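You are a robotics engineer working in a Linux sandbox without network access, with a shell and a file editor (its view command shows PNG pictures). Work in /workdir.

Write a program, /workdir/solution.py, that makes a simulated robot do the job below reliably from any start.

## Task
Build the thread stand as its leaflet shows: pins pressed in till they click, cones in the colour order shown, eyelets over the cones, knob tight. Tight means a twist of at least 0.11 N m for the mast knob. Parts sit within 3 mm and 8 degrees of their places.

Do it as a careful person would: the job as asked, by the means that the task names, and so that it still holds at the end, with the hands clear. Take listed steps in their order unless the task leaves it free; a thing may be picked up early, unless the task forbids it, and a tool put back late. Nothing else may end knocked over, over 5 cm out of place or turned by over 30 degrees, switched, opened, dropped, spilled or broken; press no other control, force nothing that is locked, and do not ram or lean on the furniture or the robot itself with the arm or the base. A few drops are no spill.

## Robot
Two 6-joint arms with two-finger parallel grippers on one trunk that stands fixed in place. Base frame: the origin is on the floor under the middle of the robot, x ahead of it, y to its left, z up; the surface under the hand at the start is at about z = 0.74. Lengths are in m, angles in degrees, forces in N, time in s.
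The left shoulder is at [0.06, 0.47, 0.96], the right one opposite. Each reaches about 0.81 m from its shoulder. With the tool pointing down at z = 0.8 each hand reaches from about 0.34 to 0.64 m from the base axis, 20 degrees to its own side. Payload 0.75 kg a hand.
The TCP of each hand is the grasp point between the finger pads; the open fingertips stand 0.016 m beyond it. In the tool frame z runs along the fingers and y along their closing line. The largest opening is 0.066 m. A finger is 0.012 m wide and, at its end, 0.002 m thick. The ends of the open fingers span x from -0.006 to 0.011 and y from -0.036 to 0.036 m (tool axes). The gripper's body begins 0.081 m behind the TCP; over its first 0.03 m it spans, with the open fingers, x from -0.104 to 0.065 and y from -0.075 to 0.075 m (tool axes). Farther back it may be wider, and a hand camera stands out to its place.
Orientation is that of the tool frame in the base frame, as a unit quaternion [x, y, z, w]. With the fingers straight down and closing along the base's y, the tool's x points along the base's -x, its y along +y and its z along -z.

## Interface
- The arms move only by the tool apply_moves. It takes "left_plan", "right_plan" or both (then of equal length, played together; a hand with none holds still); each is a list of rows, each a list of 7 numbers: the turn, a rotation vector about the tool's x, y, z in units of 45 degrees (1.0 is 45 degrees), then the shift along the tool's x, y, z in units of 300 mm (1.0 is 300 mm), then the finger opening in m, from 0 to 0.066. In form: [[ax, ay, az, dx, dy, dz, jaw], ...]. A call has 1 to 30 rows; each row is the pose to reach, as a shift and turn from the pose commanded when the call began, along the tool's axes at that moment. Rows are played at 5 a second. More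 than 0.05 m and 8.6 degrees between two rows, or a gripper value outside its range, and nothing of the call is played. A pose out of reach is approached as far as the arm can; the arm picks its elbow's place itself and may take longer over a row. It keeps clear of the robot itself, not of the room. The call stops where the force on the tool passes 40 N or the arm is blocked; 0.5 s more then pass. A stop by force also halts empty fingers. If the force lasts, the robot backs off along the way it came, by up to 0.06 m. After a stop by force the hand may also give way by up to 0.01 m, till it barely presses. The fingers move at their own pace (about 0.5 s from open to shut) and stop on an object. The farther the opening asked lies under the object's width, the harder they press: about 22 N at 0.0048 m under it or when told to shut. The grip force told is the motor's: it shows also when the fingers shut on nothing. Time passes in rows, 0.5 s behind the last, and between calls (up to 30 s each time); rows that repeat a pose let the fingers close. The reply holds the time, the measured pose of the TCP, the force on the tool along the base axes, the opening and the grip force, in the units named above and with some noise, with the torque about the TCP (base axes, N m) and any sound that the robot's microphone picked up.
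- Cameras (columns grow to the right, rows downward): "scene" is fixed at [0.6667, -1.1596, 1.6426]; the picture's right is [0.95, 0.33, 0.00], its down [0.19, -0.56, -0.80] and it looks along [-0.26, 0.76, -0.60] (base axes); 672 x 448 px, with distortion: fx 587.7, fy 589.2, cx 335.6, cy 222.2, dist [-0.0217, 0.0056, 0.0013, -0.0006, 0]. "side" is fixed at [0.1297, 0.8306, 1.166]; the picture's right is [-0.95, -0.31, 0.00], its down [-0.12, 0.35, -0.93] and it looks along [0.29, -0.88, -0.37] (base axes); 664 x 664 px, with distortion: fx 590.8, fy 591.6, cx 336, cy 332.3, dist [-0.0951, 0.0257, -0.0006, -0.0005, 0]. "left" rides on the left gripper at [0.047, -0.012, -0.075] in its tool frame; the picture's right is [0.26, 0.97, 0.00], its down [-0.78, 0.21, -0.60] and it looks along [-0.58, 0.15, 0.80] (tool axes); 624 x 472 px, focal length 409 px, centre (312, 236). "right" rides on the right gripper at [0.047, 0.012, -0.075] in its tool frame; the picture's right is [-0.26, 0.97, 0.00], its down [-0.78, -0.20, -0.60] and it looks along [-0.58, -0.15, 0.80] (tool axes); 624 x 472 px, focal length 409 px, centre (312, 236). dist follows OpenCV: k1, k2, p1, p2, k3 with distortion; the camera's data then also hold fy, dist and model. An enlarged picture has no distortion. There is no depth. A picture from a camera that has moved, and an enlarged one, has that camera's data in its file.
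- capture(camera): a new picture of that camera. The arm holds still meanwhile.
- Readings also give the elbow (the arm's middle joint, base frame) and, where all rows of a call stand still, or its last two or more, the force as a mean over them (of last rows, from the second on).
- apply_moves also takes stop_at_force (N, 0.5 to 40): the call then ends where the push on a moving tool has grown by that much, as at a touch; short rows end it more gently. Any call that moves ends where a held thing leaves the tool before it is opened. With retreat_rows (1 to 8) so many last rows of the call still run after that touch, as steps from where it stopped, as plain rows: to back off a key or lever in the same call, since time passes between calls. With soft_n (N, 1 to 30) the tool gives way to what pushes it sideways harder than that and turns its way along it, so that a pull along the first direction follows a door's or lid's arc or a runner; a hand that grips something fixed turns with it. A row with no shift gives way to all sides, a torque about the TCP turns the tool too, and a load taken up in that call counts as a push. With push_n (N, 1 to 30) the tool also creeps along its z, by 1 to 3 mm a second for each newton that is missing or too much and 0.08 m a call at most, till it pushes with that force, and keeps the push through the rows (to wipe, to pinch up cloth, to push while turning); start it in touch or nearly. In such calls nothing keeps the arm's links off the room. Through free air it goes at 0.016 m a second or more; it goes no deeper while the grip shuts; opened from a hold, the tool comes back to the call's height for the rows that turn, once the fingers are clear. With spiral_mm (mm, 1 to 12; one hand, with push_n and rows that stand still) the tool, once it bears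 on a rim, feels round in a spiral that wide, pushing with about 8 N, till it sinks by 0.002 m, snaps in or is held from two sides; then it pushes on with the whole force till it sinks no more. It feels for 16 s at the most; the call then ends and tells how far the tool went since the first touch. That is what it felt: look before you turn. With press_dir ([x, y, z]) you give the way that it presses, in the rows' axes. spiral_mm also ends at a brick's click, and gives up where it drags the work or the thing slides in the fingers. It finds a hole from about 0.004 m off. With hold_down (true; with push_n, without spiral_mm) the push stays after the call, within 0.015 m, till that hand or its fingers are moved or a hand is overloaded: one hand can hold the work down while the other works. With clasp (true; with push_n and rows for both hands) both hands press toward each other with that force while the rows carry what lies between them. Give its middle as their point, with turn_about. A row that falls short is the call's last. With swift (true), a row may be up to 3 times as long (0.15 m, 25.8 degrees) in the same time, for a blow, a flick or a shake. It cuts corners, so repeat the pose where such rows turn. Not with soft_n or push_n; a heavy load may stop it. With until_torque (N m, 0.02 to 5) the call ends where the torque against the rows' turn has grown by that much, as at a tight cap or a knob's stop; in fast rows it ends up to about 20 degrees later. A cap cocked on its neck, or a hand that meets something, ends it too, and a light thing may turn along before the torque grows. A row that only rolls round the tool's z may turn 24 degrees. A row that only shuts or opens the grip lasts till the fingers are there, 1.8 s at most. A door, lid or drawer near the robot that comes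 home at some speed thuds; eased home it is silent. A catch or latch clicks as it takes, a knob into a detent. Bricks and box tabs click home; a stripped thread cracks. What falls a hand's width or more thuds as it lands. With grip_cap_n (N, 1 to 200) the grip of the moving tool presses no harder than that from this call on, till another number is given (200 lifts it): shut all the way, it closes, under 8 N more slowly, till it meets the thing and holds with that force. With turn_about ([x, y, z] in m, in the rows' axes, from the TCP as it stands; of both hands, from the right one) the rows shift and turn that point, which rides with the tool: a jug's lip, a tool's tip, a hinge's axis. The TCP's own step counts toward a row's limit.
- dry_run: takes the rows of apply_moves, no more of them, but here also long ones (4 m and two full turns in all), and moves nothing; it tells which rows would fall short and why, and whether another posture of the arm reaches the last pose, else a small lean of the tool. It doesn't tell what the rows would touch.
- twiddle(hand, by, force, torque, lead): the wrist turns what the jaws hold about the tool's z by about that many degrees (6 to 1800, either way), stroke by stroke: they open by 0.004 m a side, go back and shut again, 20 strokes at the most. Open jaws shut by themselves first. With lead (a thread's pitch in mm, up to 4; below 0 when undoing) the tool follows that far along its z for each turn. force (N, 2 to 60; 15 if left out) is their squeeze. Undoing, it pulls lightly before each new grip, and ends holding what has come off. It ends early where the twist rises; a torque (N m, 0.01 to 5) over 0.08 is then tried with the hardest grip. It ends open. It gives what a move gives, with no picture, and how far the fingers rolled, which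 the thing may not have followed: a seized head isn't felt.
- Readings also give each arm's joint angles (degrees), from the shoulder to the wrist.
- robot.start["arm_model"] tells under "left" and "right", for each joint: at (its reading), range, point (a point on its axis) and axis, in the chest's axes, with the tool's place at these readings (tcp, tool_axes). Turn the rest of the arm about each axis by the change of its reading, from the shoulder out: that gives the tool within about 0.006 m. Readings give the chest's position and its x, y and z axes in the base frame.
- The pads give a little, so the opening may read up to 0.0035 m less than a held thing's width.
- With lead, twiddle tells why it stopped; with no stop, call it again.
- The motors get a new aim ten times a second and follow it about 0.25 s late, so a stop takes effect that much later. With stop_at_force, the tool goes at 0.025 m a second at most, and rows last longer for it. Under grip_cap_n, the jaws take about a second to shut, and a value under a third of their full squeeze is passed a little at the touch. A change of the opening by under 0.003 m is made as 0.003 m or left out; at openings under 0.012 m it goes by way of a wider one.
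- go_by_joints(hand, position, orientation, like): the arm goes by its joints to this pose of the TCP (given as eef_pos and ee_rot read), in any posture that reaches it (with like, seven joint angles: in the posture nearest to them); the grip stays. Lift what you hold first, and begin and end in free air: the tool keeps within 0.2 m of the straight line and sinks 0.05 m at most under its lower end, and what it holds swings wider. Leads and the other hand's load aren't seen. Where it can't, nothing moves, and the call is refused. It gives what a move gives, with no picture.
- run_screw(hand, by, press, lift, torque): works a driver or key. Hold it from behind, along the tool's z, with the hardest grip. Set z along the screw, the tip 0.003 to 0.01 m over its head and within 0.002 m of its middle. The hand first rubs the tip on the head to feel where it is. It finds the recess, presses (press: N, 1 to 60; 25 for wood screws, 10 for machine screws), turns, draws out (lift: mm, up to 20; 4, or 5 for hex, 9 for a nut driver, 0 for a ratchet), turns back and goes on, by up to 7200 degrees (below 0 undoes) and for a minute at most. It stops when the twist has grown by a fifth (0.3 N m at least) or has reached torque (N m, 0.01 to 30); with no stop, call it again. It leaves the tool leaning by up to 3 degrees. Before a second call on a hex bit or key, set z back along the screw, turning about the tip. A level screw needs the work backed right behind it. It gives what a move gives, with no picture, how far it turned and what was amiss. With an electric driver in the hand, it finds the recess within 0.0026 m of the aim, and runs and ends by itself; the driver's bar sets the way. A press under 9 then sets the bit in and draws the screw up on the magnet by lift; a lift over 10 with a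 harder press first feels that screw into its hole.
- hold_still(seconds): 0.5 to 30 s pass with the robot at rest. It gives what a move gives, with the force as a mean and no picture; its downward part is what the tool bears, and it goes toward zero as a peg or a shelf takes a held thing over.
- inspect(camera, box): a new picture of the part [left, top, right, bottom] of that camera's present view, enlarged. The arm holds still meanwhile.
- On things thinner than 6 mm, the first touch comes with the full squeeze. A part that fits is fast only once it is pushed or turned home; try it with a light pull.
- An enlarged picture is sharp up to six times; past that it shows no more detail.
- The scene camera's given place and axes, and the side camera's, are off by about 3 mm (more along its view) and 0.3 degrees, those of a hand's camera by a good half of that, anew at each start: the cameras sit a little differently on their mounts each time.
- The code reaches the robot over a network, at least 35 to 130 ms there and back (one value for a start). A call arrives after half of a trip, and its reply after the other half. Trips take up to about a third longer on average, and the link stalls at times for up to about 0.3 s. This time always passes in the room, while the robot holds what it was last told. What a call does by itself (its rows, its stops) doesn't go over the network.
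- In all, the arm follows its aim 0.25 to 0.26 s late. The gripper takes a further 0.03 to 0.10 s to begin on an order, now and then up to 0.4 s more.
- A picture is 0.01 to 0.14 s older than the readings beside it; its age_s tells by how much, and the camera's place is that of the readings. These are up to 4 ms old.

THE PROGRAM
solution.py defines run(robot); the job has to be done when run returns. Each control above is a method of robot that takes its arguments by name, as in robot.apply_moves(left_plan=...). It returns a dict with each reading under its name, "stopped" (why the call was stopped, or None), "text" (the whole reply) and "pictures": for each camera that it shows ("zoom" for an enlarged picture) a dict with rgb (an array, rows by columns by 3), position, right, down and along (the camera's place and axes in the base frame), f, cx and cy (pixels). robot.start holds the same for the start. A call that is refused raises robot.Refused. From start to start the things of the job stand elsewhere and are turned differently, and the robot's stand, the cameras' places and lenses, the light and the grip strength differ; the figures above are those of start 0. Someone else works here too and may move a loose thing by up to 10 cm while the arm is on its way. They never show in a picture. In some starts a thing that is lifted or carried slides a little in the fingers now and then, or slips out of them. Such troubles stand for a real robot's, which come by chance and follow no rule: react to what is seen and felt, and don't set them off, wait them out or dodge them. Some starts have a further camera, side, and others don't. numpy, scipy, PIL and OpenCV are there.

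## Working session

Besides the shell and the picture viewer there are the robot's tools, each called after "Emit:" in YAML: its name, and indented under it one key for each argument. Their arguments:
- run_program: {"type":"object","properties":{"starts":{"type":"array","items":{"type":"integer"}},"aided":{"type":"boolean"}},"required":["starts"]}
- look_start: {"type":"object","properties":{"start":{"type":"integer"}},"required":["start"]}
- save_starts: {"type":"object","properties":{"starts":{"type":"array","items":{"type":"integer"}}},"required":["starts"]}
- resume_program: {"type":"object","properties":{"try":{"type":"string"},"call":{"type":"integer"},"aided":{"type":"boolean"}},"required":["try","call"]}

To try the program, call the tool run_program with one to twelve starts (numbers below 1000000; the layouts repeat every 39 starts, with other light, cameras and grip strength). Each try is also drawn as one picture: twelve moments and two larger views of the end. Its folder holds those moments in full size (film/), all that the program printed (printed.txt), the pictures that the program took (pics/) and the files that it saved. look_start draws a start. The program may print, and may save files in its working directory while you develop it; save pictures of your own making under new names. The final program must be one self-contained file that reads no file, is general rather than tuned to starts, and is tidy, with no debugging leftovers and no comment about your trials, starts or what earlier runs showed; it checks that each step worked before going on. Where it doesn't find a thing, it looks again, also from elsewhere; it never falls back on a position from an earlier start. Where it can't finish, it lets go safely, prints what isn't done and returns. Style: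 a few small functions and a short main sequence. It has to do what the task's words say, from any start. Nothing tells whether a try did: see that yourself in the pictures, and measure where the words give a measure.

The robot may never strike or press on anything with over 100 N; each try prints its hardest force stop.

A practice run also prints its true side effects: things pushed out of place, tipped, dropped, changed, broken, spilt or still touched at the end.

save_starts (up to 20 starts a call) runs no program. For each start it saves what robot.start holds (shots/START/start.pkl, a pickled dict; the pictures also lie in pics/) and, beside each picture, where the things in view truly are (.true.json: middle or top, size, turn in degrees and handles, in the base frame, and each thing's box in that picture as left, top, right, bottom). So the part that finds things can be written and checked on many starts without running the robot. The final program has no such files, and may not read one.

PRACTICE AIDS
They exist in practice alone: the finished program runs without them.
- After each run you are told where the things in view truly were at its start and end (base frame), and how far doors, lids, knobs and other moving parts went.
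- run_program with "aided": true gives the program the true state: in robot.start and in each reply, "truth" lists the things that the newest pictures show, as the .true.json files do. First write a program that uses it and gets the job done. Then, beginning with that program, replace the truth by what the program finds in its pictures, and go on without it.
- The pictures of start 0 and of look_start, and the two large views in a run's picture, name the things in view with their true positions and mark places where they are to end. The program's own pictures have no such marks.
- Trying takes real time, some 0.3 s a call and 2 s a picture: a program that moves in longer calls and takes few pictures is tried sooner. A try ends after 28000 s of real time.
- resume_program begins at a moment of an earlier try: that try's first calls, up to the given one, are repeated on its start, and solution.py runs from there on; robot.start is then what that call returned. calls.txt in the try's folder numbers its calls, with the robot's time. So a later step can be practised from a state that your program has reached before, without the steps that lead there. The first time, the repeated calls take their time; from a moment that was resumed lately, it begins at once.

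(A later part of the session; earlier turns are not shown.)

```bash
cd /workdir; cat src/e_plan.py src/f_cell.py src/g_grasp.py
```

```text
# ---------------------------------------------------------------- planning

FOREARM_BALLS = np.array([[0, 0, z, .04] for z in np.arange(0, .31, .05)])
ROOM, SELF_GUARD = .025, .018


def balls_of(thing):
    """Balls that fill a held thing, in the tool's frame."""
    balls = np.concatenate([fill((c - h) / MM, (c + h) / MM, np.clip(h.min() / MM, 4, 14)) for c, h in
                            ((row[:3], np.maximum(row[3:6] + row[6] * (X + Y), 4 * MM)) for row in thing.shape.bulk)])
    balls = balls[thing.shape.distance(balls[:, :3]) < -.25 * balls[:, 3]]
    return np.c_[carry(thing.local(), balls[:, :3]), balls[:, 3]]


def body(arm, q, opening, loaded=True):
    """Centres and radii of balls that fill the forearm and hand, with what it holds."""
    fingers = [(FINGER_BALLS + [0, opening / 2, 0, 0]) * [1, side, 1, 1] for side in (-1, 1)]
    hand = np.concatenate([HAND_BALLS, *fingers] + ([balls_of(arm.held)] if arm.held and loaded else []))
    poses = chain(arm.root(), q)
    return (np.concatenate([carry(poses[-1], hand[:, :3]), carry(poses[2], FOREARM_BALLS[:, :3])], -2),
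            np.r_[hand[:, 3], FOREARM_BALLS[:, 3]])


def gaps(arm, q, opening, skip=(), loaded=True):
    """How far each ball of the arm stays from all that is known, up to a limit, and the balls' radii."""
    centres, sizes = body(arm, q, opening, loaded)
    radii = np.broadcast_to(sizes, centres.shape[:-1])
    as_read = body(arm, q - arm.error(q), opening, loaded)[0]
    gap = np.minimum(np.minimum(centres[..., 2] - TABLE, PLATFORM.distance(as_read) - SELF_GUARD) - radii, 2 * ROOM)
    for thing in arm.cell.things:
        if thing.parent is not arm and thing not in skip:
            pose = thing.pose()
            near = ((centres - pose[:3, 3]) ** 2).sum(-1) < (thing.shape.span + radii + 2 * ROOM) ** 2
            gap[near] = np.minimum(gap[near], thing.shape.distance(carry(inv(pose), centres[near])) - radii[near])
    others, widths = body(arm.other, arm.other.joints(), arm.other.gap, loaded=False)
    near = (np.abs(centres - (others.max(0) + others.min(0)) / 2) < np.ptp(others, axis=0) / 2 + .12).all(-1)
    gap[near] = np.minimum(gap[near], (cdist(centres[near], others) - widths).min(1) - radii[near])
    return gap, sizes


def clearance(arm, q):
    return gaps(arm, q, max(arm.gap, arm.jaw))[0].min(-1)


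def travel(a, b):
    return norm((a - b) * [.55, .55, .4, .2, .25, .15], axis=-1)


def route(arm, goal, room=ROOM, count=200):
    """Legs of a way to a goal on which nothing is touched, through two random postures at most."""
    @cache
    def free(a, b):
        q = np.linspace(nodes[a], nodes[b], int(costs[a, b] / .012))
        needed = np.minimum((end_room - 3 * MM + 200 * room ** 2 * travel(q[:, None], ends)).min(1), room)
        return (clearance(arm, q) > needed).all()

    ends, random = np.array([arm.joints(), goal]), arm.cell.random
    end_room, blend = clearance(arm, ends), np.clip(random.uniform(-.5, 1.5, (count, 1)), 0, 1)
    if end_room[1] < -3 * MM or not reachable(goal):
        raise Trouble(f'the {arm.side} arm cannot get there')
    offsets = random.uniform((-.2, -.1, 0), (.03, .2, .3), (count, 3)) * random.uniform(.15, 1, (count, 1))
    tools = shift(offsets * np.sign(arm.shoulder)) @ chain(arm.root(), ends[0] + blend * (goal - ends[0]))[-1]
    spots = solve(arm.root(), tools)
    spots = spots[reachable(spots)]
    nodes = np.r_[ends, spots[clearance(arm, spots) > room]]
    costs = travel(nodes[:, None], nodes) + .05 * (1 - np.eye(len(nodes)))
    for a, b in zip(*np.unravel_index(np.argsort(costs[:, :1] + costs + costs[1], None), costs.shape)):
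        if all(start == end or free(start, end) for start, end in [(0, a), (b, 1), (a, b)]):
            path = nodes[list(dict.fromkeys([0, a, b, 1]))]
            return [(np.linspace(start, end, 12)[1:], 1.) for start, end in zip(path, path[1:])]
        if free.cache_info().misses > 2 * count:
            break
    if room > .01:
        return route(arm, goal, .6 * room)
    raise Trouble(f'no free way for the {arm.side} arm')


def go(arm, tool):
    if not arm.follow(*route(arm, solve(arm.root(), tool))):
        raise Trouble(f'the {arm.side} arm was stopped on its way')


# -------------------------------------------------------------------- cell

class Cell:
    """The two arms and all that is known of the things before them."""

    def __init__(self, robot):
        self.robot, self.belief, self.things, self.random = robot, Belief(), [], np.random.default_rng(0)
        self.arms = left, right = Arm(self, 'left'), Arm(self, 'right')
        left.other, right.other = right, left
        self.base, self.rack = Thing(self, 'base', BASE), Thing(self, 'rack', RACK)
        self.leaflet, self.mast = Thing(self, 'leaflet', LEAFLET), Thing(self, 'mast', MAST)
        self.pins, self.pads, self.holders = ([Thing(self, name, shape) for _ in HOLES] for name, shape in
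                                              [('pin', PIN), ('felt pad', PAD), ('cone holder', HOLDER)])
        self.cones = [Thing(self, f'{colour} cone', shape) for colour, shape in CONES.items()]
        self.bobbin, self.bar = Thing(self, 'bobbin', BOBBIN), Thing(self, 'guide bar', BAR)
        self.knob = Thing(self, 'knob', KNOB)
        self.parts, self.rest = list(self.things), Thing(self, 'the rest', UNSEEN)
        self.loose = self.parts[3:]
        self.rest.suppose(shift(TABLE * Z), 0)

    def vacant(self, points, but=None):
        """How far these points of the table lie from all things that are known."""
        points = points * (X + Y) + (TABLE + 5 * MM) * Z
        return np.min([thing.shape.distance(carry(inv(thing.pose()), points))
                       for thing in self.parts if thing is not but], 0)


def adopt(thing, views, poses, sigmas, least=.5, parent=None):
    """Takes for a thing the pose that the pictures bear out best; tells whether any is good enough."""
    belief, outcomes = thing.belief, [(.15, thing.origin, thing.parent, thing.belief.x, thing.belief.cov)]
    for pose in poses:
        belief.x, belief.cov = outcomes[0][3].copy(), outcomes[0][4].copy()
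        thing.suppose(pose, sigmas, parent)
        counts = np.array([len(view.edges(thing, inv(view.camera()) @ pose)[0]) for view in views])
        order = np.argsort(-counts * thing.cell.random.uniform(.6, 1, len(views)))[:(counts > .4 * counts.max()).sum()]
        shares = np.array([measure(views[k], thing, least) for k in order])
        outcomes.append(((np.maximum(shares, .25) - least).sum(), thing.origin, parent, belief.x, belief.cov))
    best = max(outcomes, key=lambda outcome: outcome[0])
    ADOPT(thing, outcomes)  # dev
    _, thing.origin, thing.parent, belief.x, belief.cov = best
    return best is not outcomes[0]


def seek(things, views, middle, reach):
    """Finds like things that stand on the table within reach of a point; gives those that were not found."""
    cell, shape, missing = things[0].cell, things[0].shape, []
    poses, slack = sightings(cell, views, shape, np.eye(4), middle, reach), 4 + 70 * shape.span * (not shape.round)
    for thing in things:
        poses = [pose for pose in poses if cell.vacant(pose[None, :3, 3], thing) > 5 * MM]
        tried = poses[:4] + [pose @ spin(2, np.pi) for pose in poses[:2] if not shape.round]
        if not adopt(thing, views, tried, (slack, slack, .2, .05, .05, 5 * (not shape.round))):
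            missing.append(thing)
    return missing


# ------------------------------------------------------------------ survey

OUTLOOKS = [(.44, 60, -15, -50), (.5, 30, 5, 50), (.37, 60, -15, 25), (.3, 50, -15, 25), (.44, 30, -5, -50),
            (.22, 40, -15, -25), (.44, -20, -15, 50), (.3, -10, -5, 25), (.22, 0, -15, 0)]


def outlook(arm, reach, azimuth, tilt, turn):
    inward = -np.sign(arm.shoulder[1]) * DEG
    return pointing((shift(arm.shoulder) @ spin(2, azimuth * inward) @ [reach, 0, .11, 1])[:3],
                    (azimuth + turn) * inward, tilt * DEG)


def park(arm):
    tool = outlook(arm, *OUTLOOKS[-1])
    if norm(tool - arm.pose()) > .1:
        go(arm, tool)


def park_both(first):
    with suppress(Trouble):
        park(first)
    park(first.other)
    park(first)


def look_round(arm, variety):
    """Pictures from high over an arm's half of the table."""
    views = []
    for spot in OUTLOOKS:
        with suppress(Trouble):
            go(arm, outlook(arm, *(spot + variety * arm.cell.random.uniform(-1, 1, 4) * [.03, 8, 5, 25])))
            views.append(arm.snap())
    return views


def find_base(cell, views):
    poses = sightings(cell, views, BASE, np.eye(4), np.array([.47, 0, 0]), (.2, .25))[:5]
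    poses = [pose if pose[0, 0] > 0 else pose @ shift(.036 * X) @ spin(2, np.pi) for pose in poses]
    return adopt(cell.base, views, poses, (25, 25, .2, .02, .02, 4), .6)


def find_leaflet(cell, views):
    poses = [cell.base.pose() @ shift([x, y, .005]) @ spin(1, 30 * DEG) for x in (.12, .16) for y in (-.09, -.03, .03, .09)]
    return adopt(cell.leaflet, views, poses, (15, 20, 1, .1, .3, 4))


def find_rods(cell, views):
    """Finds the mast at one end of the rack, and so the pins beside it."""
    ends = [cell.rack.pose() @ spin(2, turn) for turn in (0, np.pi)]
    if not adopt(cell.mast, views, [end @ shift([0, -.1, .004]) for end in ends], (1, 1, .3, .5, .5, 1.5), .35, cell.rack):
        return False
    end = min(ends, key=lambda end: (inv(end) @ cell.mast.pose())[1, 3])
    for k, pin in enumerate(cell.pins):
        pin.suppose(end @ shift([0, .1 - .05 * k, .004]), (.7, .7, .3, .7, .7, 0), cell.rack)
    return True


def recognise(cell, views, reach):
    """Looks in the pictures for all that is not yet known; gives the names of what is still missing."""
    if not (cell.base.known or find_base(cell, views)):
        return ['base']
    if not cell.leaflet.known:
        find_leaflet(cell, views)
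    for kind in [cell.holders, [cell.bar], [cell.rack], *([cone] for cone in cell.cones), cell.pads, [cell.knob], [cell.bobbin]]:
        if unknown := [thing for thing in kind if not thing.known]:
            seek(unknown, views, cell.base.point((30, 0, 0)), reach)
    if cell.rack.known and not cell.mast.known:
        find_rods(cell, views)
    return [thing.name for thing in cell.things if not thing.known]


def survey(cell):
    park(cell.arms[1])
    views = []
    for variety in (0, 1, 1):
        for arm in cell.arms:
            views += look_round(arm, variety)
            if not variety:
                calibrate(arm, [view for view in views if view.arm is arm])
        if not (missing := recognise(cell, views, (.3, .6)) and recognise(cell, views, (.36, .78))):
            cell.rest.shape = SURROUNDINGS
            cell.rest.suppose(cell.base.pose(), 0)
            return views
        print('missing', missing)  # dev
    raise Trouble('not found: ' + ', '.join(missing))


# ------------------------------------------------------------------ grasps

def grips(at, tilts, anchor=FINGERTIP, azimuth=0, cost=0):
    """Tool poses in a part's frame that bring a point of the fingers to a point given in mm, and their costs."""
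    return [(pointing(np.array(at) * MM, azimuth * DEG, tilt * DEG) @ shift(4 * MM * X * (tilt < 0) - anchor),
             cost + 3 * (tilt < 0)) for tilt in tilts]


def handling(width, force, likeness, *choices):
    """A part's width in mm, the squeeze in N that it gets, the turn in degrees that leaves it the same, and its grips."""
    poses, costs = map(np.array, zip(*sum(choices, [])))
    turns = spin(2, np.arange(0, 360, likeness) * DEG)
    return SimpleNamespace(width=width * MM, force=force, turns=turns, grips=poses, costs=costs)


LOW_TILTS, LIFT = (12, 24, 33, 41, 48, -32), .045
HANDLING = {
    PIN: handling(8, 200, 12, grips((0, 0, 52), (28, 37, 46, 55), FINGER_PAD), grips((0, 0, 64), (62, 70), cost=.5)),
    PAD: handling(58, 5, 8, grips((0, 0, 4.4), LOW_TILTS), grips((-6, 0, 4.4), (41, 50), cost=2)),
    HOLDER: handling(39, 15, 8, grips((0, 0, 22), LOW_TILTS, FINGER_PAD), grips((0, 0, 24), (52, 58), cost=.5)),
    BOBBIN: handling(21, 12, 4, grips((0, 0, 4.4), (*LOW_TILTS, 37))),
    MAST: handling(12, 200, 90, grips((0, 0, 140), (28, 37, 46, 55), FINGER_PAD), grips((0, 0, 110), (62, 70), cost=.5)),
    BAR: handling(18, 200, 360, *(grips((0, y, 4.6), LOW_TILTS, azimuth=azimuth, cost=(y / 45) ** 2)
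                             for y in (0, -24, 24, -66, 66) for azimuth in (90, -90))),
    KNOB: handling(24, 15, 4, grips((0, 0, 6.5), LOW_TILTS)),
    **dict.fromkeys(CONES.values(), handling(45, 15, 12, grips((0, 0, 86), (*LOW_TILTS, 56), FINGER_PAD)))}


class Seat:
    """A place for a part on a parent thing. In mm: where, over what depth they mate and how far above it's let go."""

    def __init__(self, parent, at, depth=0, drop=0, play=3, turned=np.eye(4), clicks=False, lean=0):
        self.parent, self.local = parent, shift(np.array(at) * MM) @ turned
        self.depth, self.drop, self.play, self.clicks = depth * MM, drop * MM, play * MM, clicks
        self.lean = lean * DEG

    def pose(self, height=0.):
        return shift(height * Z) @ self.parent.pose() @ self.local

    def leaning(self, arm, lean, ahead):
        """Tips a part toward the robot and moves it the other way, in the direction in which an arm yields most."""
        way = unit(X + Y * np.sign(arm.shoulder))
        return twist(np.r_[ahead * way, lean * np.cross(way, Z)])


def opening(thing, spare):
    return min(HANDLING[thing.shape].width + spare, OPEN)


def lift(thing):
    """How far a thing has to be lifted to come free."""
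    return max(LIFT, (thing.seat.pose(thing.seat.depth + .015) - thing.pose())[2, 3] if thing.seat else 0)


def rate(arm, thing, pose, rise, holds=None, spare=.016, skip=()):
    """What it costs to hold a thing at a pose, by grip and turn; infinite where the arm can't come, lift and leave."""
    ways = HANDLING[thing.shape]
    holds = ways.grips if holds is None else holds
    tools = pose @ ways.turns @ holds[:, None]
    stops = np.stack([shift(k * rise * Z) @ tools for k in (0, .5, 1)] + [tools @ shift(-k * Z) for k in (.025, .05)], 2)
    q = solve(arm.root(), stops)
    margins = np.minimum(q - LOWEST, HIGHEST - q).min(2)
    costs = np.exp(-np.maximum(margins, 0) / (8 * DEG)).sum(-1) + .25 * q[:, :, 0, 3] ** 2 + .3 * tools[..., 2, 2]
    fine = (margins > 1.5 * DEG).all(-1) & (np.ptp(q, axis=2).max(-1) < 45 * DEG) & (tools[..., 2, 2] < -.2)
    if fine.any():
        gap, radii = gaps(arm, q[fine], opening(thing, spare), skip, loaded=False)
        costs[fine] += .03 * (np.maximum(1 - gap / np.minimum(3 * radii, .018), 0) ** 2).sum((1, 2))
        fine[fine] = (gap > np.minimum(.3 * radii - .5 * MM, 3 * MM)).all((1, 2))
    return np.where(fine, costs + .3, np.inf)


def rate_seat(arm, thing, seat, holds=None):
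    costs = rate(arm, thing, seat.pose(seat.drop), seat.depth - seat.drop + .015, holds, .006, [thing])
    if seat.lean:
        costs += rate(arm, thing, seat.pose(seat.depth) @ seat.leaning(arm, seat.lean, 0), .015, holds, 0, [thing]) / 3
    return costs


def relays(thing):
    """Places where one hand may leave a thing for the next."""
    cell = thing.cell
    if thing.shape is PIN:
        seats = [Seat(cell.base, at - 13 * Z, 13, 2, 1) for at in HOLES]
        return [seat for seat in seats if min(norm(pin.point() - seat.pose()[:3, 3]) for pin in cell.pins) > .02]
    turns = [spin(2, k * np.pi / 4) for k in range(8)]
    rests = {MAST: [turn @ shift([-.11, 0, .006]) @ spin(1, np.pi / 2) for turn in turns], BAR: turns}
    seats = [Seat(cell.base, (x, y, 0), turned=rest) for rest in rests.get(thing.shape, turns[:1])
             for x in (-100, -140, -180) for y in range(-200, 201, 40)]
    outlines = carry(np.array([seat.pose() for seat in seats]), thing.shape.edges[::7, 0])
    on_table = carry(inv(cell.base.pose()), outlines)[..., 0].min(1) > -.225
    room = np.minimum(cell.vacant(outlines, thing).min(1), .04) * on_table
    merit = room - .05 * np.abs(outlines[..., 1].mean(1)) + cell.random.uniform(0, .004, len(seats))
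    return [seats[k] for k in np.argsort(-merit)[:10] if room[k] > .015]


def options(thing, seat, onward=0):
    """Ways to bring a thing to a seat: their cost, the thing, the arm, the grip and the seat."""
    for arm in thing.cell.arms:
        if thing.parent is arm:
            yield rate_seat(arm, thing, seat, inv(thing.local())[None]).min() + onward, thing, arm, None, seat
        elif not arm.other.held:
            costs = rate_seat(arm, thing, seat).min(1) + onward
            if np.isfinite(costs).any():
                costs += rate(arm, thing, thing.pose(), lift(thing)).min(1) + HANDLING[thing.shape].costs
            yield costs.min(), thing, arm, costs.argmin(), seat


def aside(thing):
    """The relay that a thing is brought to most easily."""
    ways = [way for seat in relays(thing) for way in options(thing, seat)]
    if not ways:
        raise Trouble(f'no room to set the {thing.name} down')
    return min(ways, key=lambda way: way[0])[-1]


def plan(things, goal):
    """The best way to bring one of these things to the goal, or to a relay on the way there."""
    ways, cell = [way for thing in things for way in options(thing, goal)], goal.parent.cell
    if min(way[0] for way in ways) > 4:
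        last = [rate_seat(arm, things[0], goal).min(1) for arm in cell.arms]
        thing = min(things, key=lambda thing: norm(thing.point() - cell.base.point((-100, 0, 0))))
        for seat in relays(thing):
            onward = min((rate_seat(arm, thing, seat).min(1) + cost).min() for arm, cost in zip(cell.arms, last))
            ways += options(thing, seat, min(onward, 50) + 3)
    cost, *way = min(ways, key=lambda way: way[0])
    if np.isinf(cost):
        raise Trouble(f'no way to bring the {things[0].name} to its place')
    PLAN(cost, *way, goal)  # dev
    return way
```

```bash
cd /workdir; cat src/h_handle.py src/i_job.py src/dev.py
```

```text
# ---------------------------------------------------------------- handling

IN_HAND, ON_TABLE = np.array([2, .3, 2, .7, 3, .7]), np.array([3, 3, .2, .1, .1, 2])
WOBBLE = {MAST: (0, 0, 0, .2, .2, 1), BAR: (.2, .2, .1, .3, .3, 1.5)}


def moves(thing):
    """A small and a big move that a thing may have made unseen, in mm and degrees."""
    if thing.parent in thing.cell.arms:
        return IN_HAND, np.array([7, .5, 7, 1, 10, 1])
    return .4 * ON_TABLE, np.array([3, 3, 5, 2, 2, 6]) if thing.seat and thing.seat.depth else 3 * ON_TABLE


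def locate(thing, views):
    """Fits a thing to pictures, allowing for a small move and for a big one; tells whether it showed."""
    belief, outcomes = thing.belief, []
    x, cov, (small, big) = belief.x, belief.cov, moves(thing)
    for sigmas, doubt, order in [(small, .2, views), (big, .45, views), (big, .45, views[::-1])]:
        belief.x, belief.cov = x.copy(), cov.copy()
        for move in (sigmas, .3 * small):
            thing.loosen(move)
            shares = [measure(view, thing, .4) for view in order]
        outcomes.append((np.mean(shares) - doubt, belief.x, belief.cov))
        LOCATE(thing, shares)  # dev
        if min(shares) > .6:
            break
    merit, belief.x, belief.cov = max(outcomes, key=lambda outcome: outcome[0])
    return merit > 0


def look(arms, thing, point, half):
    """Measures all that lies round a point, in whole and in enlarged pictures; tells whether a thing showed."""
    LOOK(arms, thing, point, half)  # dev
    near = [other for other in thing.cell.parts if other is not thing and other.parent not in other.cell.arms
            and other.shape.distance(carry(inv(other.pose()), point[None])) < half + .06]
    for other in near:
        other.loosen(np.multiply(WOBBLE.get(other.shape, 0), other.placed))
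    views = [arm.snap() for arm in arms[::-1]]
    for view, other in product(views, near):
        measure(view, other, .4)
    zooms = [view.enlarged(point, half) for view in views]
    for view, other in product(zooms, near):
        measure(view, other, .4)
    return locate(thing, views + zooms)


def watch(arm, thing, point):
    """Brings a free arm to where its camera sees a point across the other camera's line of sight."""
    cell, other, count, arm.jaw = arm.cell, arm.other, 600, OPEN
    turn, tilt, distance, right, down = cell.random.uniform((-1, -.2, .15, -.14, -.4), (1, 1.1, .36, .14, .15), (count, 5)).T
    tools = pointing(0 * Z, heading(point - arm.shoulder) + turn, tilt)
    cameras, rays = tools @ arm.mount(), unit(np.c_[right, down, np.ones(count)])
    tools = shift(point - carry(cameras, (rays * distance[:, None])[:, None])[:, 0]) @ tools
    q = solve(arm.root(), tools)
    fine = reachable(q)
    fine[fine] = clearance(arm, q[fine]) > .04
    eyes, hand = (tools @ arm.mount())[fine, :3, 3], body(other, other.joints(), other.gap, loaded=False)
    marks = point + np.concatenate([around(5) * .008 + Z * z for z in (.001, .012, .024)])
    own = unit(point - (other.pose() @ other.mount())[:3, 3])
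    merits = [in_sight(cell, eye, marks, hand, [thing]).mean() * norm(np.cross(own, unit(point - eye))) ** 2
              * (1 - .5 * unit(point - eye)[2] ** 2) / (.2 + norm(point - eye)) for eye in eyes]
    for k in np.argsort(merits)[:-4:-1]:
        with suppress(Trouble):
            go(arm, tools[fine][k])
            WATCH(arm, merits[k], eyes[k] - point)  # dev
            return True
    return False


def lower(arm, tool, slack):
    """Lowers the tool step by step till it's near a pose; gives how far above that it stops."""
    stalls, height = 0, (arm.pose() - tool)[2, 3]
    while stalls < 3 and height > slack:
        arm.slide(shift(max(height - .012, 0) * Z) @ tool, .1, push=-2.5 * stalls * Z, free=False)
        before, height = height, (arm.pose() - tool)[2, 3]
        stalls = stalls + 1 if height > before - 2 * MM else 0
        SHOW(arm, f'lower {height / MM:.1f}', tool)  # dev
    return height


def pick(arm, thing, grip):
    ways, support = HANDLING[thing.shape], thing.parent
    hold = ways.turns[rate(arm, thing, thing.pose(), lift(thing), ways.grips[[grip]]).argmin()] @ ways.grips[grip]
    arm.jaw = opening(thing, .016)
    go(arm, thing.pose() @ hold @ shift(-.05 * Z))
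    thing.loosen(ON_TABLE * (thing.pose()[2, 3] < TABLE + .003))
    if not look([arm], thing, (thing.pose() @ hold)[:3, 3], .03 + ways.width / 2):
        raise Trouble(f'the {thing.name} is not where it was')
    tool, height = thing.pose() @ hold, lift(thing)
    arm.settle(shift(.012 * Z) @ tool, (1.5 * MM, 5 * MM), legs=[(arm.line(shift(.017 * Z) @ tool), .5)])
    if lower(arm, shift(-.5 * MM * Z) @ tool, 1.5 * MM) > 4.5 * MM:
        raise Trouble(f'the fingers do not get round the {thing.name}')
    SEE(thing.cell, 'before grip', tool[:3, 3])  # dev
    arm.grip(0, grip_cap_n=ways.force)
    SHOW(arm, 'gripped')  # dev
    if not .7 * ways.width - MM < arm.gap < ways.width + 3 * MM:
        raise Trouble(f'the {thing.name} was missed')
    thing.suppose(arm.pose() @ inv(ways.grips[grip]), IN_HAND, arm)
    thing.seat = None
    if not arm.slide(shift(height * Z) @ arm.pose(), .35, free=False):
        raise Trouble(f'the {thing.name} could not be lifted')
    if support is thing.cell.rack:
        support.loosen(ON_TABLE * [1, 1, 0, 0, 0, .5])


def sight(arms, thing, seat, height):
    """Measures a thing against its seat; gives its height over it."""
    half = .018 + HANDLING[thing.shape].width / 2
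    if not look(arms, thing, seat.pose(height)[:3, 3], half):
        raise Trouble(f'the {thing.name} is not where it should be')
    WHERE(thing, seat)  # dev
    return (thing.pose() - seat.pose())[2, 3]


def enter(arms, thing, seat, tool):
    """Sets a held thing just over its seat and lowers it, and again, a little aside, where it rests on a rim."""
    arm, height, foot = arms[0], seat.depth, thing.local()[:3, 3]
    for attempt in range(10):
        sight(arms, thing, seat, height + .006)
        lean, nudge = seat.lean * (height == seat.depth), shift(arm.cell.random.normal(0, .2 * MM * attempt, 3) * (X + Y))
        if (np.abs(tool(height + .015, lean) - arm.pose())[:3] > [.08, .08, .08, .012]).any():
            arm.settle(tool(height + .015, lean), (4 * MM, 6 * MM), foot)
            continue
        arm.settle(nudge @ tool(height + 3 * MM, lean, .029 * lean), (seat.play, 3.5 * MM), foot)
        if lean:
            lower(arm, nudge @ tool(height - 3 * MM, lean, 5 * MM), 4.5 * MM)
            arm.slide(nudge @ tool(height - 3 * MM, lean, -6 * MM), .08, free=False)
            arm.slide(nudge @ tool(height - 6 * MM, 0, -4 * MM), .1, free=False)
        SEE(thing.cell, 'over mouth', seat.pose(height)[:3, 3])  # dev
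        if lower(arm, nudge @ tool(max(height - 8 * MM, seat.drop)), 2 * MM) < 6 * MM and not seat.depth:
            return
        if seat.depth and sight(arms, thing, seat, height) < max(height - 3.5 * MM, seat.drop + 3 * MM):
            height = seat.drop + lower(arm, tool(seat.drop), 2 * MM)
            if height < max(seat.drop + 4 * MM, seat.depth - .022):
                return
        arm.slide(tool(height + .01), .3)
    raise Trouble(f'the {thing.name} does not go in')


def press(arm, tool):
    """Presses down harder and harder; tells whether something clicked."""
    for force in range(8, 40, 4):
        arm.slide(shift(min((arm.pose() - tool)[2, 3], 0) * Z) @ tool, .08, push=-force * Z, free=False)
        SHOW(arm, f'press {force}', tool)  # dev
        if arm.reply.get('heard') or arm.reply['stopped']:
            break
    clicked = bool(arm.reply.get('heard'))
    arm.slide(shift(2 * MM * Z) @ arm.pose(), .08, free=False)
    return clicked


def put(arm, thing, seat):
    def tool(height, lean=0, ahead=0):
        return seat.pose(height) @ seat.leaning(arm, lean, ahead) @ turn @ inv(thing.local())

    turn = HANDLING[thing.shape].turns[rate_seat(arm, thing, seat, inv(thing.local())[None]).argmin()]
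    go(arm, tool(seat.depth + .015, seat.lean))
    arms = [arm, arm.other] if seat.depth and watch(arm.other, thing, seat.pose(seat.depth)[:3, 3]) else [arm]
    enter(arms, thing, seat, tool)
    if seat.clicks and not press(arm, tool(0)):
        raise Trouble(f'the {thing.name} did not click')
    SEE(thing.cell, 'lowered', seat.pose()[:3, 3])  # dev
    thing.suppose(seat.pose(), (1, 1, 1.5, .5, .5, 1) if seat.depth else ON_TABLE, seat.parent)
    thing.seat = seat
    arm.grip(opening(thing, .006))
    arm.slide(arm.pose() @ shift(-.05 * Z), .5)
    thing.cell.base.loosen((.7, .7, 0, 0, 0, .2))
    sight(arms, thing, seat, min(thing.shape.edges[:, 0, 2].max(), .1) * .7)


def find_again(thing, seat):
    """Looks from above for a thing that is not where it was thought to be: at its seat, then ever farther off."""
    cell, last, views = thing.cell, thing.point(), []
    thing.suppose(shift(-Z), 0)
    for variety, reach in [(0, .15), (1, .3), (1, .9)]:
        for arm in sorted(cell.arms, key=lambda arm: norm(arm.shoulder - last)):
            views += look_round(arm, variety)
            mated = [seat.pose(height) for height in np.arange(0, seat.depth, .012)]
            thing.seat = seat if adopt(thing, views, mated, (1, 1, 4, 2, 2, 1), parent=seat.parent) else None
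            if thing.seat or not seek([thing], views, last, reach):
                return
    raise Trouble(f'the {thing.name} is lost')


def recover(arm, thing, seat):
    """Gets clear after a mishap, and finds out where the thing is now."""
    if arm.held and arm.gap < .6 * HANDLING[thing.shape].width:
        thing.suppose(thing.pose(), ON_TABLE)
    if not arm.held:
        arm.grip(opening(thing, .016))
        arm.slide(arm.pose() @ shift(-.03 * Z), .5)
    for height in (.1, .05):
        with suppress(Trouble):
            go(arm, shift(height * Z) @ arm.pose())
            break
    if not arm.held:
        park_both(arm)
        if thing.parent is not thing.cell.rack:
            find_again(thing, seat)


def install(things, goal):
    """Brings one of these like things to a seat, by way of a relay if need be, and tries again after a mishap."""
    things = [thing for thing in things if not thing.placed]
    for _ in range(8):
        thing, arm, grip, seat = plan(things, goal)
        try:
            if thing.parent is not arm:
                pick(arm, thing, grip)
            put(arm, thing, seat)
            park_both(arm.other)
        except Trouble as trouble:
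            print(f'Trying again: {trouble}.')
            MISHAP(arm, thing)  # dev
            recover(arm, thing, seat)
        if thing.seat is goal and (thing.pose() - goal.pose())[2, 3] < 3 * MM:
            if goal.depth:
                thing.placed = True
                thing.suppose(goal.pose(), (goal.play / MM / 4, goal.play / MM / 4, .1, .3, .3, 1), goal.parent)
            return
        things = [thing]
    raise Trouble(f'the {things[0].name} is not in its place')


# -------------------------------------------------------------------- knob

KNOB_HOLDS = np.array([pose for pose, _ in grips((4, 0, 8), (41, 48, 54))])
BAR_LEVEL, KNOB_LEVEL, THREAD = 200, 212, 6


def sweep(knob):
    """The arm, and its tool poses round the knob's axis, that give the longest clockwise stroke."""
    turns, sweeps = HANDLING[KNOB].turns, []
    for arm in knob.cell.arms:
        for hold, costs in zip(KNOB_HOLDS, rate(arm, knob, shift(knob.point()), .01, KNOB_HOLDS, skip=[knob])):
            for first in range(len(turns)):
                order = first - np.arange(len(turns))
                sweeps.append((arm, turns[order[:np.isfinite(costs[order]).argmin()][1:-2]] @ hold))
    return max(sweeps, key=lambda way: len(way[1]))


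def swing_to(arm, knob, tools, first, half=.04):
    """Swings the open fingers round the knob to one of the tool poses, and measures the knob there."""
    now = norm(tools[:, :3, :3] - arm.pose()[:3, :3], axis=(1, 2)).argmin()
    way = np.linspace(now, first - 1, abs(now - first + 1) + 1).round().astype(int)
    q = solve(arm.root(), shift(knob.point()) @ tools)
    arm.follow((q[way], .9), (q[[first]], .1))
    knob.loosen((.2, .2, .4, .2, .2, 0))
    if not look([arm], knob, knob.point(), half):
        raise Trouble('the knob is not on the mast')


def wind(arm, knob, tools, squeeze, **limit):
    """Takes the knob at the first tool pose, turns it through the others and lets go; tells whether it resisted."""
    start = shift(knob.point()) @ tools[0]
    if norm((start - arm.pose())[:3, 3]) > 2 * MM:
        arm.settle(start, (1.2 * MM, 2 * MM))
    arm.grip(0, grip_cap_n=squeeze)
    SHOW(arm, 'wind from', start)  # dev
    axis = knob.point() + ((arm.pose() - start)[2, 3] - 1.5 * MM) * Z
    turned = arm.follow((solve(arm.root(), shift(axis) @ tools), .6 if limit else 1), free=False, **limit)
    SHOW(arm, f'wound {limit} h {(knob.local()[2, 3] / MM - KNOB_LEVEL):.1f} skew {skew(knob.cell) / DEG:.1f}', shift(axis) @ tools[-1])  # dev
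    arm.grip(opening(knob, .016))
    return not turned


def skew(cell):
    return heading((inv(cell.base.pose()) @ cell.bar.pose())[:3, 0])


def screw_down(arm, knob, tools):
    """Runs the knob down with a light grip, then turns it with a hard one until it has resisted twice."""
    strokes, stops = 90 / (len(tools) - 2), 0
    for _ in range(int(.9 * THREAD * strokes)):
        swing_to(arm, knob, tools, 1)
        wind(arm, knob, tools[1:], 12)
    for _ in range(int(THREAD * strokes)):
        swing_to(arm, knob, tools, 1)
        resisted = wind(arm, knob, tools[1:9] if stops else tools[1:], 200, until_torque=.19 if stops else .1)
        stops = (stops + 1) * resisted
        if stops > 1 and knob.local()[2, 3] < (KNOB_LEVEL + 3) * MM:
            return
    raise Trouble('the knob does not get tight')


def tighten(knob):
    """Screws the knob tight, then eases the bar, which it drags along, back over the cones."""
    arm, tools = sweep(knob)
    if len(tools) < 7:
        raise Trouble('no room to turn the knob')
    arm.jaw = opening(knob, .016)
    go(arm, shift(knob.point()) @ tools[0] @ shift(-.05 * Z))
    look([arm], knob, knob.point(), .04)
    arm.slide(shift(knob.point()) @ tools[0], .3)
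    screw_down(arm, knob, tools)
    for _ in range(3):
        swing_to(arm, knob, tools, 4, .12)
        if abs(error := skew(knob.cell)) < 1.5 * DEG:
            break
        wind(arm, knob, spin(2, np.linspace(0, -.7 * error, 4)) @ tools[4], 5, until_torque=.05)
    arm.slide(arm.pose() @ shift(-.05 * Z), .5)


# --------------------------------------------------------------------- job

def read_colours(cell, views):
    """Sorts the cones from left to right, as in the leaflet's drawing of the stand from above."""
    rings = (np.outer(-74 - 34.5 * np.arange(4), Y)[:, None] + 38 * Z + 7 * np.roll(around(16), 1, 1)) * MM
    tones = np.full((len(views), 64, 3), np.nan)
    for view, tone in zip(views, tones):
        points = carry(inv(view.camera()) @ cell.leaflet.pose(), rings.reshape(-1, 3))
        seen = view.shows(points, [cell.leaflet])
        tone[seen] = view.tones(view.pixels(points[seen]))
    inks = np.nanmedian(tones.reshape(-1, 4, 16, 3), (0, 2))
    if np.isnan(inks).any():
        raise Trouble('the colour order cannot be read')
    cell.cones = max(permutations(cell.cones), key=lambda cones: (inks * [cone.shape.paint for cone in cones]).sum())
    print('Colour order:', ', '.join(cone.name for cone in cell.cones))


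def steps(cell):
    """The leaflet's steps: the things to choose from, and the seat. What they would wall in is moved out first."""
    base, mast, order = cell.base, cell.mast, (1, 2, 0, 3)
    for thing in (cell.bobbin, cell.knob):
        if (np.abs(thing.point() - base.point((80, 0, 0)))[:2] < (.12, .22)).all():
            yield [thing], aside(thing)
    for y in ROW:
        yield cell.pins, Seat(base, (0, y, 3.6), 18.4, 7, 1, clicks=True)
    pins = sorted(cell.pins, key=lambda pin: -pin.point()[1])
    for k in order:
        yield cell.pads, Seat(pins[k], (0, 0, 18.4), 85, 45, 1)
    for k in order:
        yield cell.holders, Seat(pins[k], (0, 0, 26.4), 77, 30, 1)
    yield [cell.bobbin], Seat(base, PEG, 18, 10, .5)
    yield [mast], Seat(base, SOCKET - 18 * Z, 18, 1, 1.5, lean=10)
    for k in order:
        yield [cell.cones[k]], Seat(pins[k], (0, 0, 26.4), 77, 3, 2)
    yield [cell.bar], Seat(mast, (0, 0, BAR_LEVEL), 24, 2, .5)
    yield [cell.knob], Seat(mast, (0, 0, KNOB_LEVEL + THREAD), THREAD, 1, .7)


def stand_clear(cell):
    """Sets down what a hand still holds and takes both hands away."""
    for arm in cell.arms:
        with suppress(Trouble, cell.robot.Refused):
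            if thing := arm.held:
                put(arm, thing, aside(thing))
        with suppress(Trouble, cell.robot.Refused):
            arm.grip(max(arm.jaw, arm.gap + .01))
            park(arm)


def run(robot):
    cell = Cell(robot)
    try:
        read_colours(cell, survey(cell))
        for things, seat in steps(cell):
            install(things, seat)
        tighten(cell.knob)
        print('The thread stand is built.')
    except (Trouble, robot.Refused) as trouble:
        left = [thing.name for thing in cell.loose if not thing.placed]
        print(f'Stopped: {trouble}. Not done:', ', '.join(left + ['tightening the knob']))
    stand_clear(cell)
# development hooks (never part of the final file)
import pickle, os, time
np.set_printoptions(precision=3, suppress=True, linewidth=170)
_st = dict(n=0, last=None, lag=[], save=True, verbose=True)
def TRACE(view, uv, met, w): _st['last'] = (view, uv, met, w)
def NOTE(thing, share, change, after, least):
    last, _st['last'] = _st['last'], None
    if last is None or change is None:
        if _st['verbose']: print('   fit', thing.name, 'not in view')
        return
    view, uv, met, w = last; _st['n'] += 1
    if _st['verbose']: print(f"   fit {_st['n']} {view.arm.side[0]} {thing.name} share {share:.2f} n {len(uv)} w {norm(w):.1f} d {(change[:3]/MM).round(1)} {(change[3:]/DEG).round(1)} sd {(np.sqrt(np.diag(after))/np.repeat([MM,DEG],3)).round(2)}", '' if share >= least else 'FAIL')
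    if _st['save']:
        im = view.rgb[..., ::-1].copy()
        for p, m in zip(uv, met): cv2.circle(im, (int(p[0]*16), int(p[1]*16)), 14, (0, 255, 0) if m > .5 else (0, 0, 255), -1, cv2.LINE_AA, 4)
        cv2.putText(im, f"{_st['n']} {thing.name} {share:.2f}", (4, 465), 0, .7, (0, 255, 255), 2)
        os.makedirs('fits', exist_ok=True); cv2.imwrite(f"fits/{_st['n']:03d}.jpg", im)
def LAG(arm, wanted, ways, ok): pass
def SHOW(arm, tag='', goal=None):
    r = arm.reply; T = arm.pose()
    print(f"{r['time_s']:.1f} {arm.side[0]} {tag} p {(T[:3,3]/MM).round(1)}", '' if goal is None else f"err {((T-goal)[:3,3]/MM).round(1)} {(untwist(T@inv(goal))[3:]/DEG).round(1)}", 'F', arm.force, 'M', r[arm.side+'_moment'], 'gap', arm.gap, r[arm.side+'_finger_force'], r['stopped'] or '', {k: v for k, v in r.items() if not k.startswith(('left', 'right', 'chest')) and k not in ('text', 'pictures', 'truth', 'time_s', 'stopped')} or '')
def TRUTH(reply, name): return [t for t in reply.get('truth', []) if name in t['name']]
def FIXED(robot, cam, P, half):
    pic = robot.start['pictures'][cam] if cam in robot.start.get('pictures', {}) else robot.capture(camera=cam)['pictures'][cam]
    Q = carry(inv(camera_pose(pic)), np.array([P], float))[0]; u, v = Q[:2]/Q[2]*pic['f']+[pic['cx'], pic['cy']]
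    H, W = pic['rgb'].shape[:2]; k = half*pic['f']/Q[2]
    return robot.inspect(camera=cam, box=[float(x) for x in (max(0, u-k*W/H), max(0, v-k), min(W, u+k*W/H), min(H, v+k))])
import builtins
_log = open('log.txt', 'w') if 'runs' in os.getcwd() else None
def print(*a, **k):
    builtins.print(*a, **k, file=_log, flush=True) if _log else builtins.print(*a, **k)
def SIGHT(kept):
    if _st['verbose']: print('   sightings', [np.round(k, 3).tolist() for k in kept[:7]])
def ADOPT(thing, outcomes):
    if _st.get('adopt', True): print('   adopt', thing.name, [(round(float(o[0]), 2), ((o[1][:2, 3] + o[3][thing.slots][:2]) / MM).round().astype(int).tolist()) for o in outcomes[1:]])
def PLAN(cost, thing, arm, grip, seat, goal):
    _st['plan'] = cost; g = None if grip is None else HANDLING[thing.shape].grips[grip]
    if _st.get('plans', True): print(f"PLAN {thing.name} at {(thing.point()/MM).round()} {arm.side} cost {cost:.1f}", '' if g is None else f"tilt {np.arctan2(-g[2,0],-g[2,2])/DEG:.0f} off {g[1,3]/MM:.0f}", 'goal' if seat is goal else 'relay', (seat.local[:3,3]/MM).round())
def WATCH(arm, merit, d): print(f'   watch {arm.side} merit {merit:.2f} az {heading(d)/DEG:.0f} el {np.arcsin(unit(d)[2])/DEG:.0f} dist {norm(d):.2f}')
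def WHERE(thing, seat):
    slots = np.union1d(thing.ancestry(), seat.parent.ancestry()); T, _, S = thing.belief.predict(lambda x: inv(seat.parent.pose(x) @ seat.local) @ thing.pose(x), slots)
    R = T[:3, :3]; print('   where', thing.name, (T[:3, 3]/MM).round(1), 'lean', (T[:2, 2]/DEG).round(1), 'yaw', round(heading(T[:3, 0])/DEG, 1), 'sd', (np.sqrt(np.diag(R@S[:3, :3]@R.T))/MM).round(2), 'own', (thing.belief.x[thing.slots]/np.repeat([MM, DEG], 3)).round(1))
def SEE(cell, tag, P):
    if _st.get('see'):
        cam = 'side' if 'side' in _st.get('cams', ()) else 'scene'; r = FIXED(cell.robot, cam, P, .07); _st['n'] += 1
        im = r['pictures']['zoom']['rgb'][..., ::-1].copy(); cv2.putText(im, f"{_st['n']} {tag}", (4, 25), 0, .8, (0, 255, 255), 2); os.makedirs('see', exist_ok=True); cv2.imwrite(f"see/{_st['n']:03d}.jpg", im)
def MISHAP(arm, thing):
    SHOW(arm, 'MISHAP ' + thing.name); print('   believed', (thing.point()/MM).round(), 'text:', arm.reply['text'][:300].replace('\n', ' '))
    r = arm.robot.capture(camera='scene'); print('   truth', [(t['name'], t.get('centre'), t.get('size'), t.get('yaw')) for t in r.get('truth', []) if thing.name.split()[-1] in t['name']])
    _st['n'] += 1; os.makedirs('see', exist_ok=True); cv2.imwrite(f"see/{_st['n']:04d}_mishap.jpg", r['pictures']['scene']['rgb'][..., ::-1])
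    if 'save_state' in globals(): save_state(arm.cell, f"mishap{_st['n']}")
def LOCATE(thing, shares):
    if _st.get('locate', True): print('   locate', thing.name, np.round(shares, 2), 'own', (thing.belief.x[thing.slots]/np.repeat([MM, DEG], 3)).round(1))
def LOOK(arms, thing, point, half):
    if _st.get('record') and 'dump' in globals():
        os.makedirs('looks', exist_ok=True); dump(thing.cell, f"looks/{_st['calls']}", (thing.cell, arms, thing, point, half)); print('   LOOK', _st['calls'], thing.name)
```

```bash
cd /workdir; for s in 9 11; do echo == $s; grep -n -E "PLAN mast|watch" runs/045_start$s/log.txt | head -4; grep -n "RESULT mast" runs/045_start$s/log.txt | head -2; done; a=$(grep -n "RESULT mast" runs/045_start11/log.txt | sed -n 4p | cut -d: -f1); b=$(grep -n "RESULT mast" runs/045_start11/log.txt | sed -n 5p | cut -d: -f1); sed -n "${a},${b}p" runs/045_start11/log.txt | cut -c1-190 | head -70
```

```text
== 9
237:PLAN mast at [ 572. -438.  743.] right cost 1.4 tilt 46 off 0 goal [60.  0.  4.]
250:   watch left merit 1.33 az 83 el 31 dist 0.29
285:RESULT mast L depth 9.3 off [-0.1  0.3] plate 0.4 pivot [ 0.4  0.2 -1.2] t 18 
321:RESULT mast S6 depth 19.4 off [0.1 1.6] plate 0.2 pivot [ 0.8 -0.2  1.9] t 28 
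== 11
233:PLAN mast at [ 582. -376.  744.] right cost 3.0 tilt 62 off 0 goal [60.  0.  4.]
248:   watch left merit 2.06 az 138 el 25 dist 0.22
298:RESULT mast S10 depth 3.0 off [0.7 3. ] plate 0.1 pivot [ 0.4 -0.4  2. ] t 22 
366:RESULT mast L depth 6.4 off [ 2.  -2.1] plate 0.4 pivot [0.  0.  1.1] t 9 
RESULT mast S10 depth 3.7 off [2.6 4.6] plate 0.1 pivot [ 0.3 -0.4  1.7] t 24 
   LOOK 229 mast
   fit 744 l base share 0.77 n 149 w 0.3 d [0.  0.1 0. ] [-0. -0. -0.] sd [0.15 0.19 0.12 0.03 0.03 0.05] 
   fit base not in view
   fit 745 l base share 0.96 n 43 w 0.6 d [-0.   0.1  0. ] [-0. -0.  0.] sd [0.21 0.18 0.13 0.03 0.03 0.05] 
   fit base not in view
   fit 746 l mast share 0.87 n 177 w 1.5 d [ 0.2 -0.2  3.2] [-0.1 -0.  -0.7] sd [0.98 1.11 0.66 0.56 0.49 0.47] 
   fit 747 r mast share 0.83 n 121 w 1.1 d [-0.1 -0.1 -0.1] [ 0.1 -0.1  0.4] sd [0.32 0.08 0.73 0.04 0.11 0.27] 
   fit 748 l mast share 0.82 n 68 w 1.4 d [-0.2  0.   0.2] [ 0.   0.  -0.2] sd [0.26 0.29 0.18 0.08 0.09 0.25] 
   fit 749 r mast share 0.81 n 93 w 1.4 d [-0.   0.1 -0. ] [-0.   0.   0.3] sd [0.26 0.06 0.67 0.04 0.1  0.16] 
   fit 750 l mast share 0.86 n 177 w 0.5 d [ 0.2  0.1 -0.1] [ 0.  -0.1 -0.1] sd [0.44 0.48 0.34 0.21 0.19 0.25] 
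   fit 751 r mast share 0.82 n 122 w 0.5 d [-0.1 -0.1 -0. ] [-0.   0.   0.1] sd [0.3  0.08 0.7  0.04 0.11 0.2 ] 
   fit 752 l mast share 0.78 n 68 w 1.4 d [-0.2  0.   0.2] [ 0.  0. -0.] sd [0.23 0.27 0.16 0.08 0.08 0.2 ] 
   fit 753 r mast share 0.87 n 91 w 1.0 d [0. 0. 0.] [-0.  -0.   0.2] sd [0.24 0.06 0.65 0.04 0.1  0.14] 
   locate mast [0.86 0.82 0.78 0.87] own [-1.8  0.4 -3.8  0.5  6.   0.3]
   where mast [-4.2 -0.4 23.2] lean [0.4 0.9] yaw 89.4 sd [0.28 0.28 0.21] own [-1.8  0.4 -3.8  0.5  6.   0.3]
343.6 r settle p [540.3  37.3 895.5] err [-0.  -1.4  1.9] [ 0.1 -0.1  0. ] F [-4.7 -4.3  0.3] M [0.06, -0.04, -0.03] gap 0.011 33.3  
   LOOK 234 mast
   fit 754 l base share 0.78 n 160 w 0.3 d [ 0. -0. -0.] [ 0. -0. -0.] sd [0.14 0.18 0.11 0.03 0.03 0.05] 
   fit base not in view
   fit 755 l base share 1.00 n 61 w 0.3 d [-0.  0.  0.] [-0. -0.  0.] sd [0.2  0.17 0.12 0.03 0.03 0.05] 
   fit base not in view
   fit 756 l mast share 0.86 n 158 w 1.1 d [ 0.3 -0.3 -0.2] [-0.2  0.  -0.7] sd [0.89 1.02 0.78 0.52 0.45 0.46] 
   fit 757 r mast share 0.77 n 119 w 1.2 d [0.2 0.2 0.1] [ 0.2 -0.1  0.5] sd [0.34 0.08 0.81 0.04 0.11 0.28] 
   fit 758 l mast share 0.88 n 45 w 1.3 d [-0.2  0.1 -0.1] [ 0.   0.  -0.2] sd [0.29 0.33 0.26 0.08 0.09 0.25] 
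   fit 759 r mast share 0.83 n 90 w 2.0 d [0.2 0.  0.1] [-0.   0.   0.4] sd [0.27 0.07 0.73 0.04 0.11 0.17] 
   fit 760 l mast share 0.80 n 158 w 0.5 d [ 0.2 -0.   0.1] [-0.  -0.1 -0.1] sd [0.44 0.48 0.41 0.2  0.19 0.25] 
   fit 761 r mast share 0.76 n 121 w 0.6 d [ 0. -0.  0.] [ 0.  -0.   0.1] sd [0.32 0.08 0.75 0.04 0.11 0.21] 
   fit 762 l mast share 0.85 n 45 w 1.5 d [-0.2  0.1 -0.1] [ 0.   0.1 -0.1] sd [0.26 0.29 0.24 0.08 0.09 0.2 ] 
   fit 763 r mast share 0.81 n 89 w 1.4 d [0.2 0.  0. ] [-0.   0.   0.2] sd [0.26 0.07 0.7  0.04 0.11 0.15] 
   locate mast [0.8  0.76 0.85 0.81] own [-1.9  0.3 -3.5  0.4  5.9  0.2]
   where mast [ 0.2 -1.  34.7] lean [-7.1  6.9] yaw 89.7 sd [0.32 0.31 0.21] own [-1.9  0.3 -3.5  0.4  5.9  0.2]
346.4 r settle p [543.6  34.7 880.9] err [-0.2 -0.1 -0.7] [-0.2 -0.1 -0.1] F [-5.6 -4.9  1. ] M [0.02, 0.04, -0.03] gap 0.011 32.8  
347.3 r lower 4.5 p [545.   36.6 880.1] err [1.2 1.8 4.5] [ 0.2 -0.3  0.2] F [-7.7 -5.8  1.4] M [-0.05, -0.03, -0.07] gap 0.011 32.8  
348.3 r lower 1.1 p [543.5  35.8 876.7] err [-0.3  1.   1.1] [0.1 0.2 0. ] F [ 9.2  8.2 -3. ] M [-0.04, 0.08, 0.02] gap 0.011 32.8  
354.3 r lower 6.7 p [553.4  27.6 877.9] err [-1.4  3.7  6.7] [ 0.5 -0.5  0.4] F [-10.   -5.8   1.5] M [-0.01, 0.01, -0.02] gap 0.011 33.0  
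355.3 r lower 6.7 p [553.7  27.4 877.9] err [-1.1  3.5  6.7] [ 0.5 -0.5  0.3] F [-1.6  0.   5.3] M [-0.02, 0.15, 0.05] gap 0.011 33.0  
356.2 r lower 6.7 p [554.7  26.9 877.9] err [-0.1  3.   6.7] [ 0.8 -0.3  0. ] F [4.3 3.1 6.8] M [-0.01, 0.12, 0.05] gap 0.011 32.9  
   LOOK 246 mast
   fit 764 l base share 0.75 n 148 w 0.4 d [ 0.2 -0.  -0.1] [-0.  0. -0.] sd [0.18 0.26 0.13 0.03 0.03 0.07] 
   fit base not in view
   fit 765 l base share 0.84 n 38 w 0.7 d [-0.  -0.1 -0. ] [-0. -0.  0.] sd [0.23 0.23 0.14 0.03 0.03 0.06] 
   fit base not in view
   fit 766 l mast share 0.86 n 183 w 0.8 d [-0.2  0.3 -0.3] [ 0.1  0.1 -0.5] sd [0.95 1.1  0.68 0.55 0.47 0.46] 
   fit 767 r mast share 0.76 n 122 w 2.0 d [ 0.   0.3 -0.1] [-0.1  0.1  0.5] sd [0.37 0.09 0.81 0.04 0.11 0.3 ] 
   fit 768 l mast share 0.75 n 67 w 1.9 d [-0.3 -0.1  0.4] [-0.   0.  -0.2] sd [0.29 0.34 0.21 0.08 0.09 0.27] 
   fit 769 r mast share 0.85 n 88 w 1.4 d [-0.3  0.1 -0.3] [0.  0.  0.2] sd [0.28 0.07 0.7  0.04 0.11 0.18] 
   fit 770 l mast share 0.86 n 185 w 0.6 d [ 0.2  0.  -0.3] [ 0.  -0.  -0.1] sd [0.44 0.51 0.36 0.21 0.18 0.26] 
   fit 771 r mast share 0.79 n 120 w 0.7 d [-0.1  0.  -0.1] [-0.   0.   0.1] sd [0.32 0.08 0.72 0.04 0.11 0.21] 
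   fit 772 l mast share 0.78 n 67 w 1.6 d [-0.2 -0.1  0.3] [-0.   0.  -0.1] sd [0.26 0.29 0.18 0.08 0.08 0.2 ] 
   fit 773 r mast share 0.85 n 88 w 1.0 d [-0.1  0.1 -0.1] [0.  0.  0.1] sd [0.26 0.06 0.66 0.04 0.1  0.15] 
   locate mast [0.86 0.79 0.78 0.85] own [-1.3  0.9 -3.1  0.3  6.3  0.3]
   where mast [ 0.3  4.2 16.9] lean [-0.3 -0.5] yaw 90.1 sd [0.33 0.32 0.22] own [-1.3  0.9 -3.1  0.3  6.3  0.3]
RESULT mast L depth 1.1 off [0.2 4.2] plate 0.1 pivot [0.6 0.4 0.4] t 13 
```

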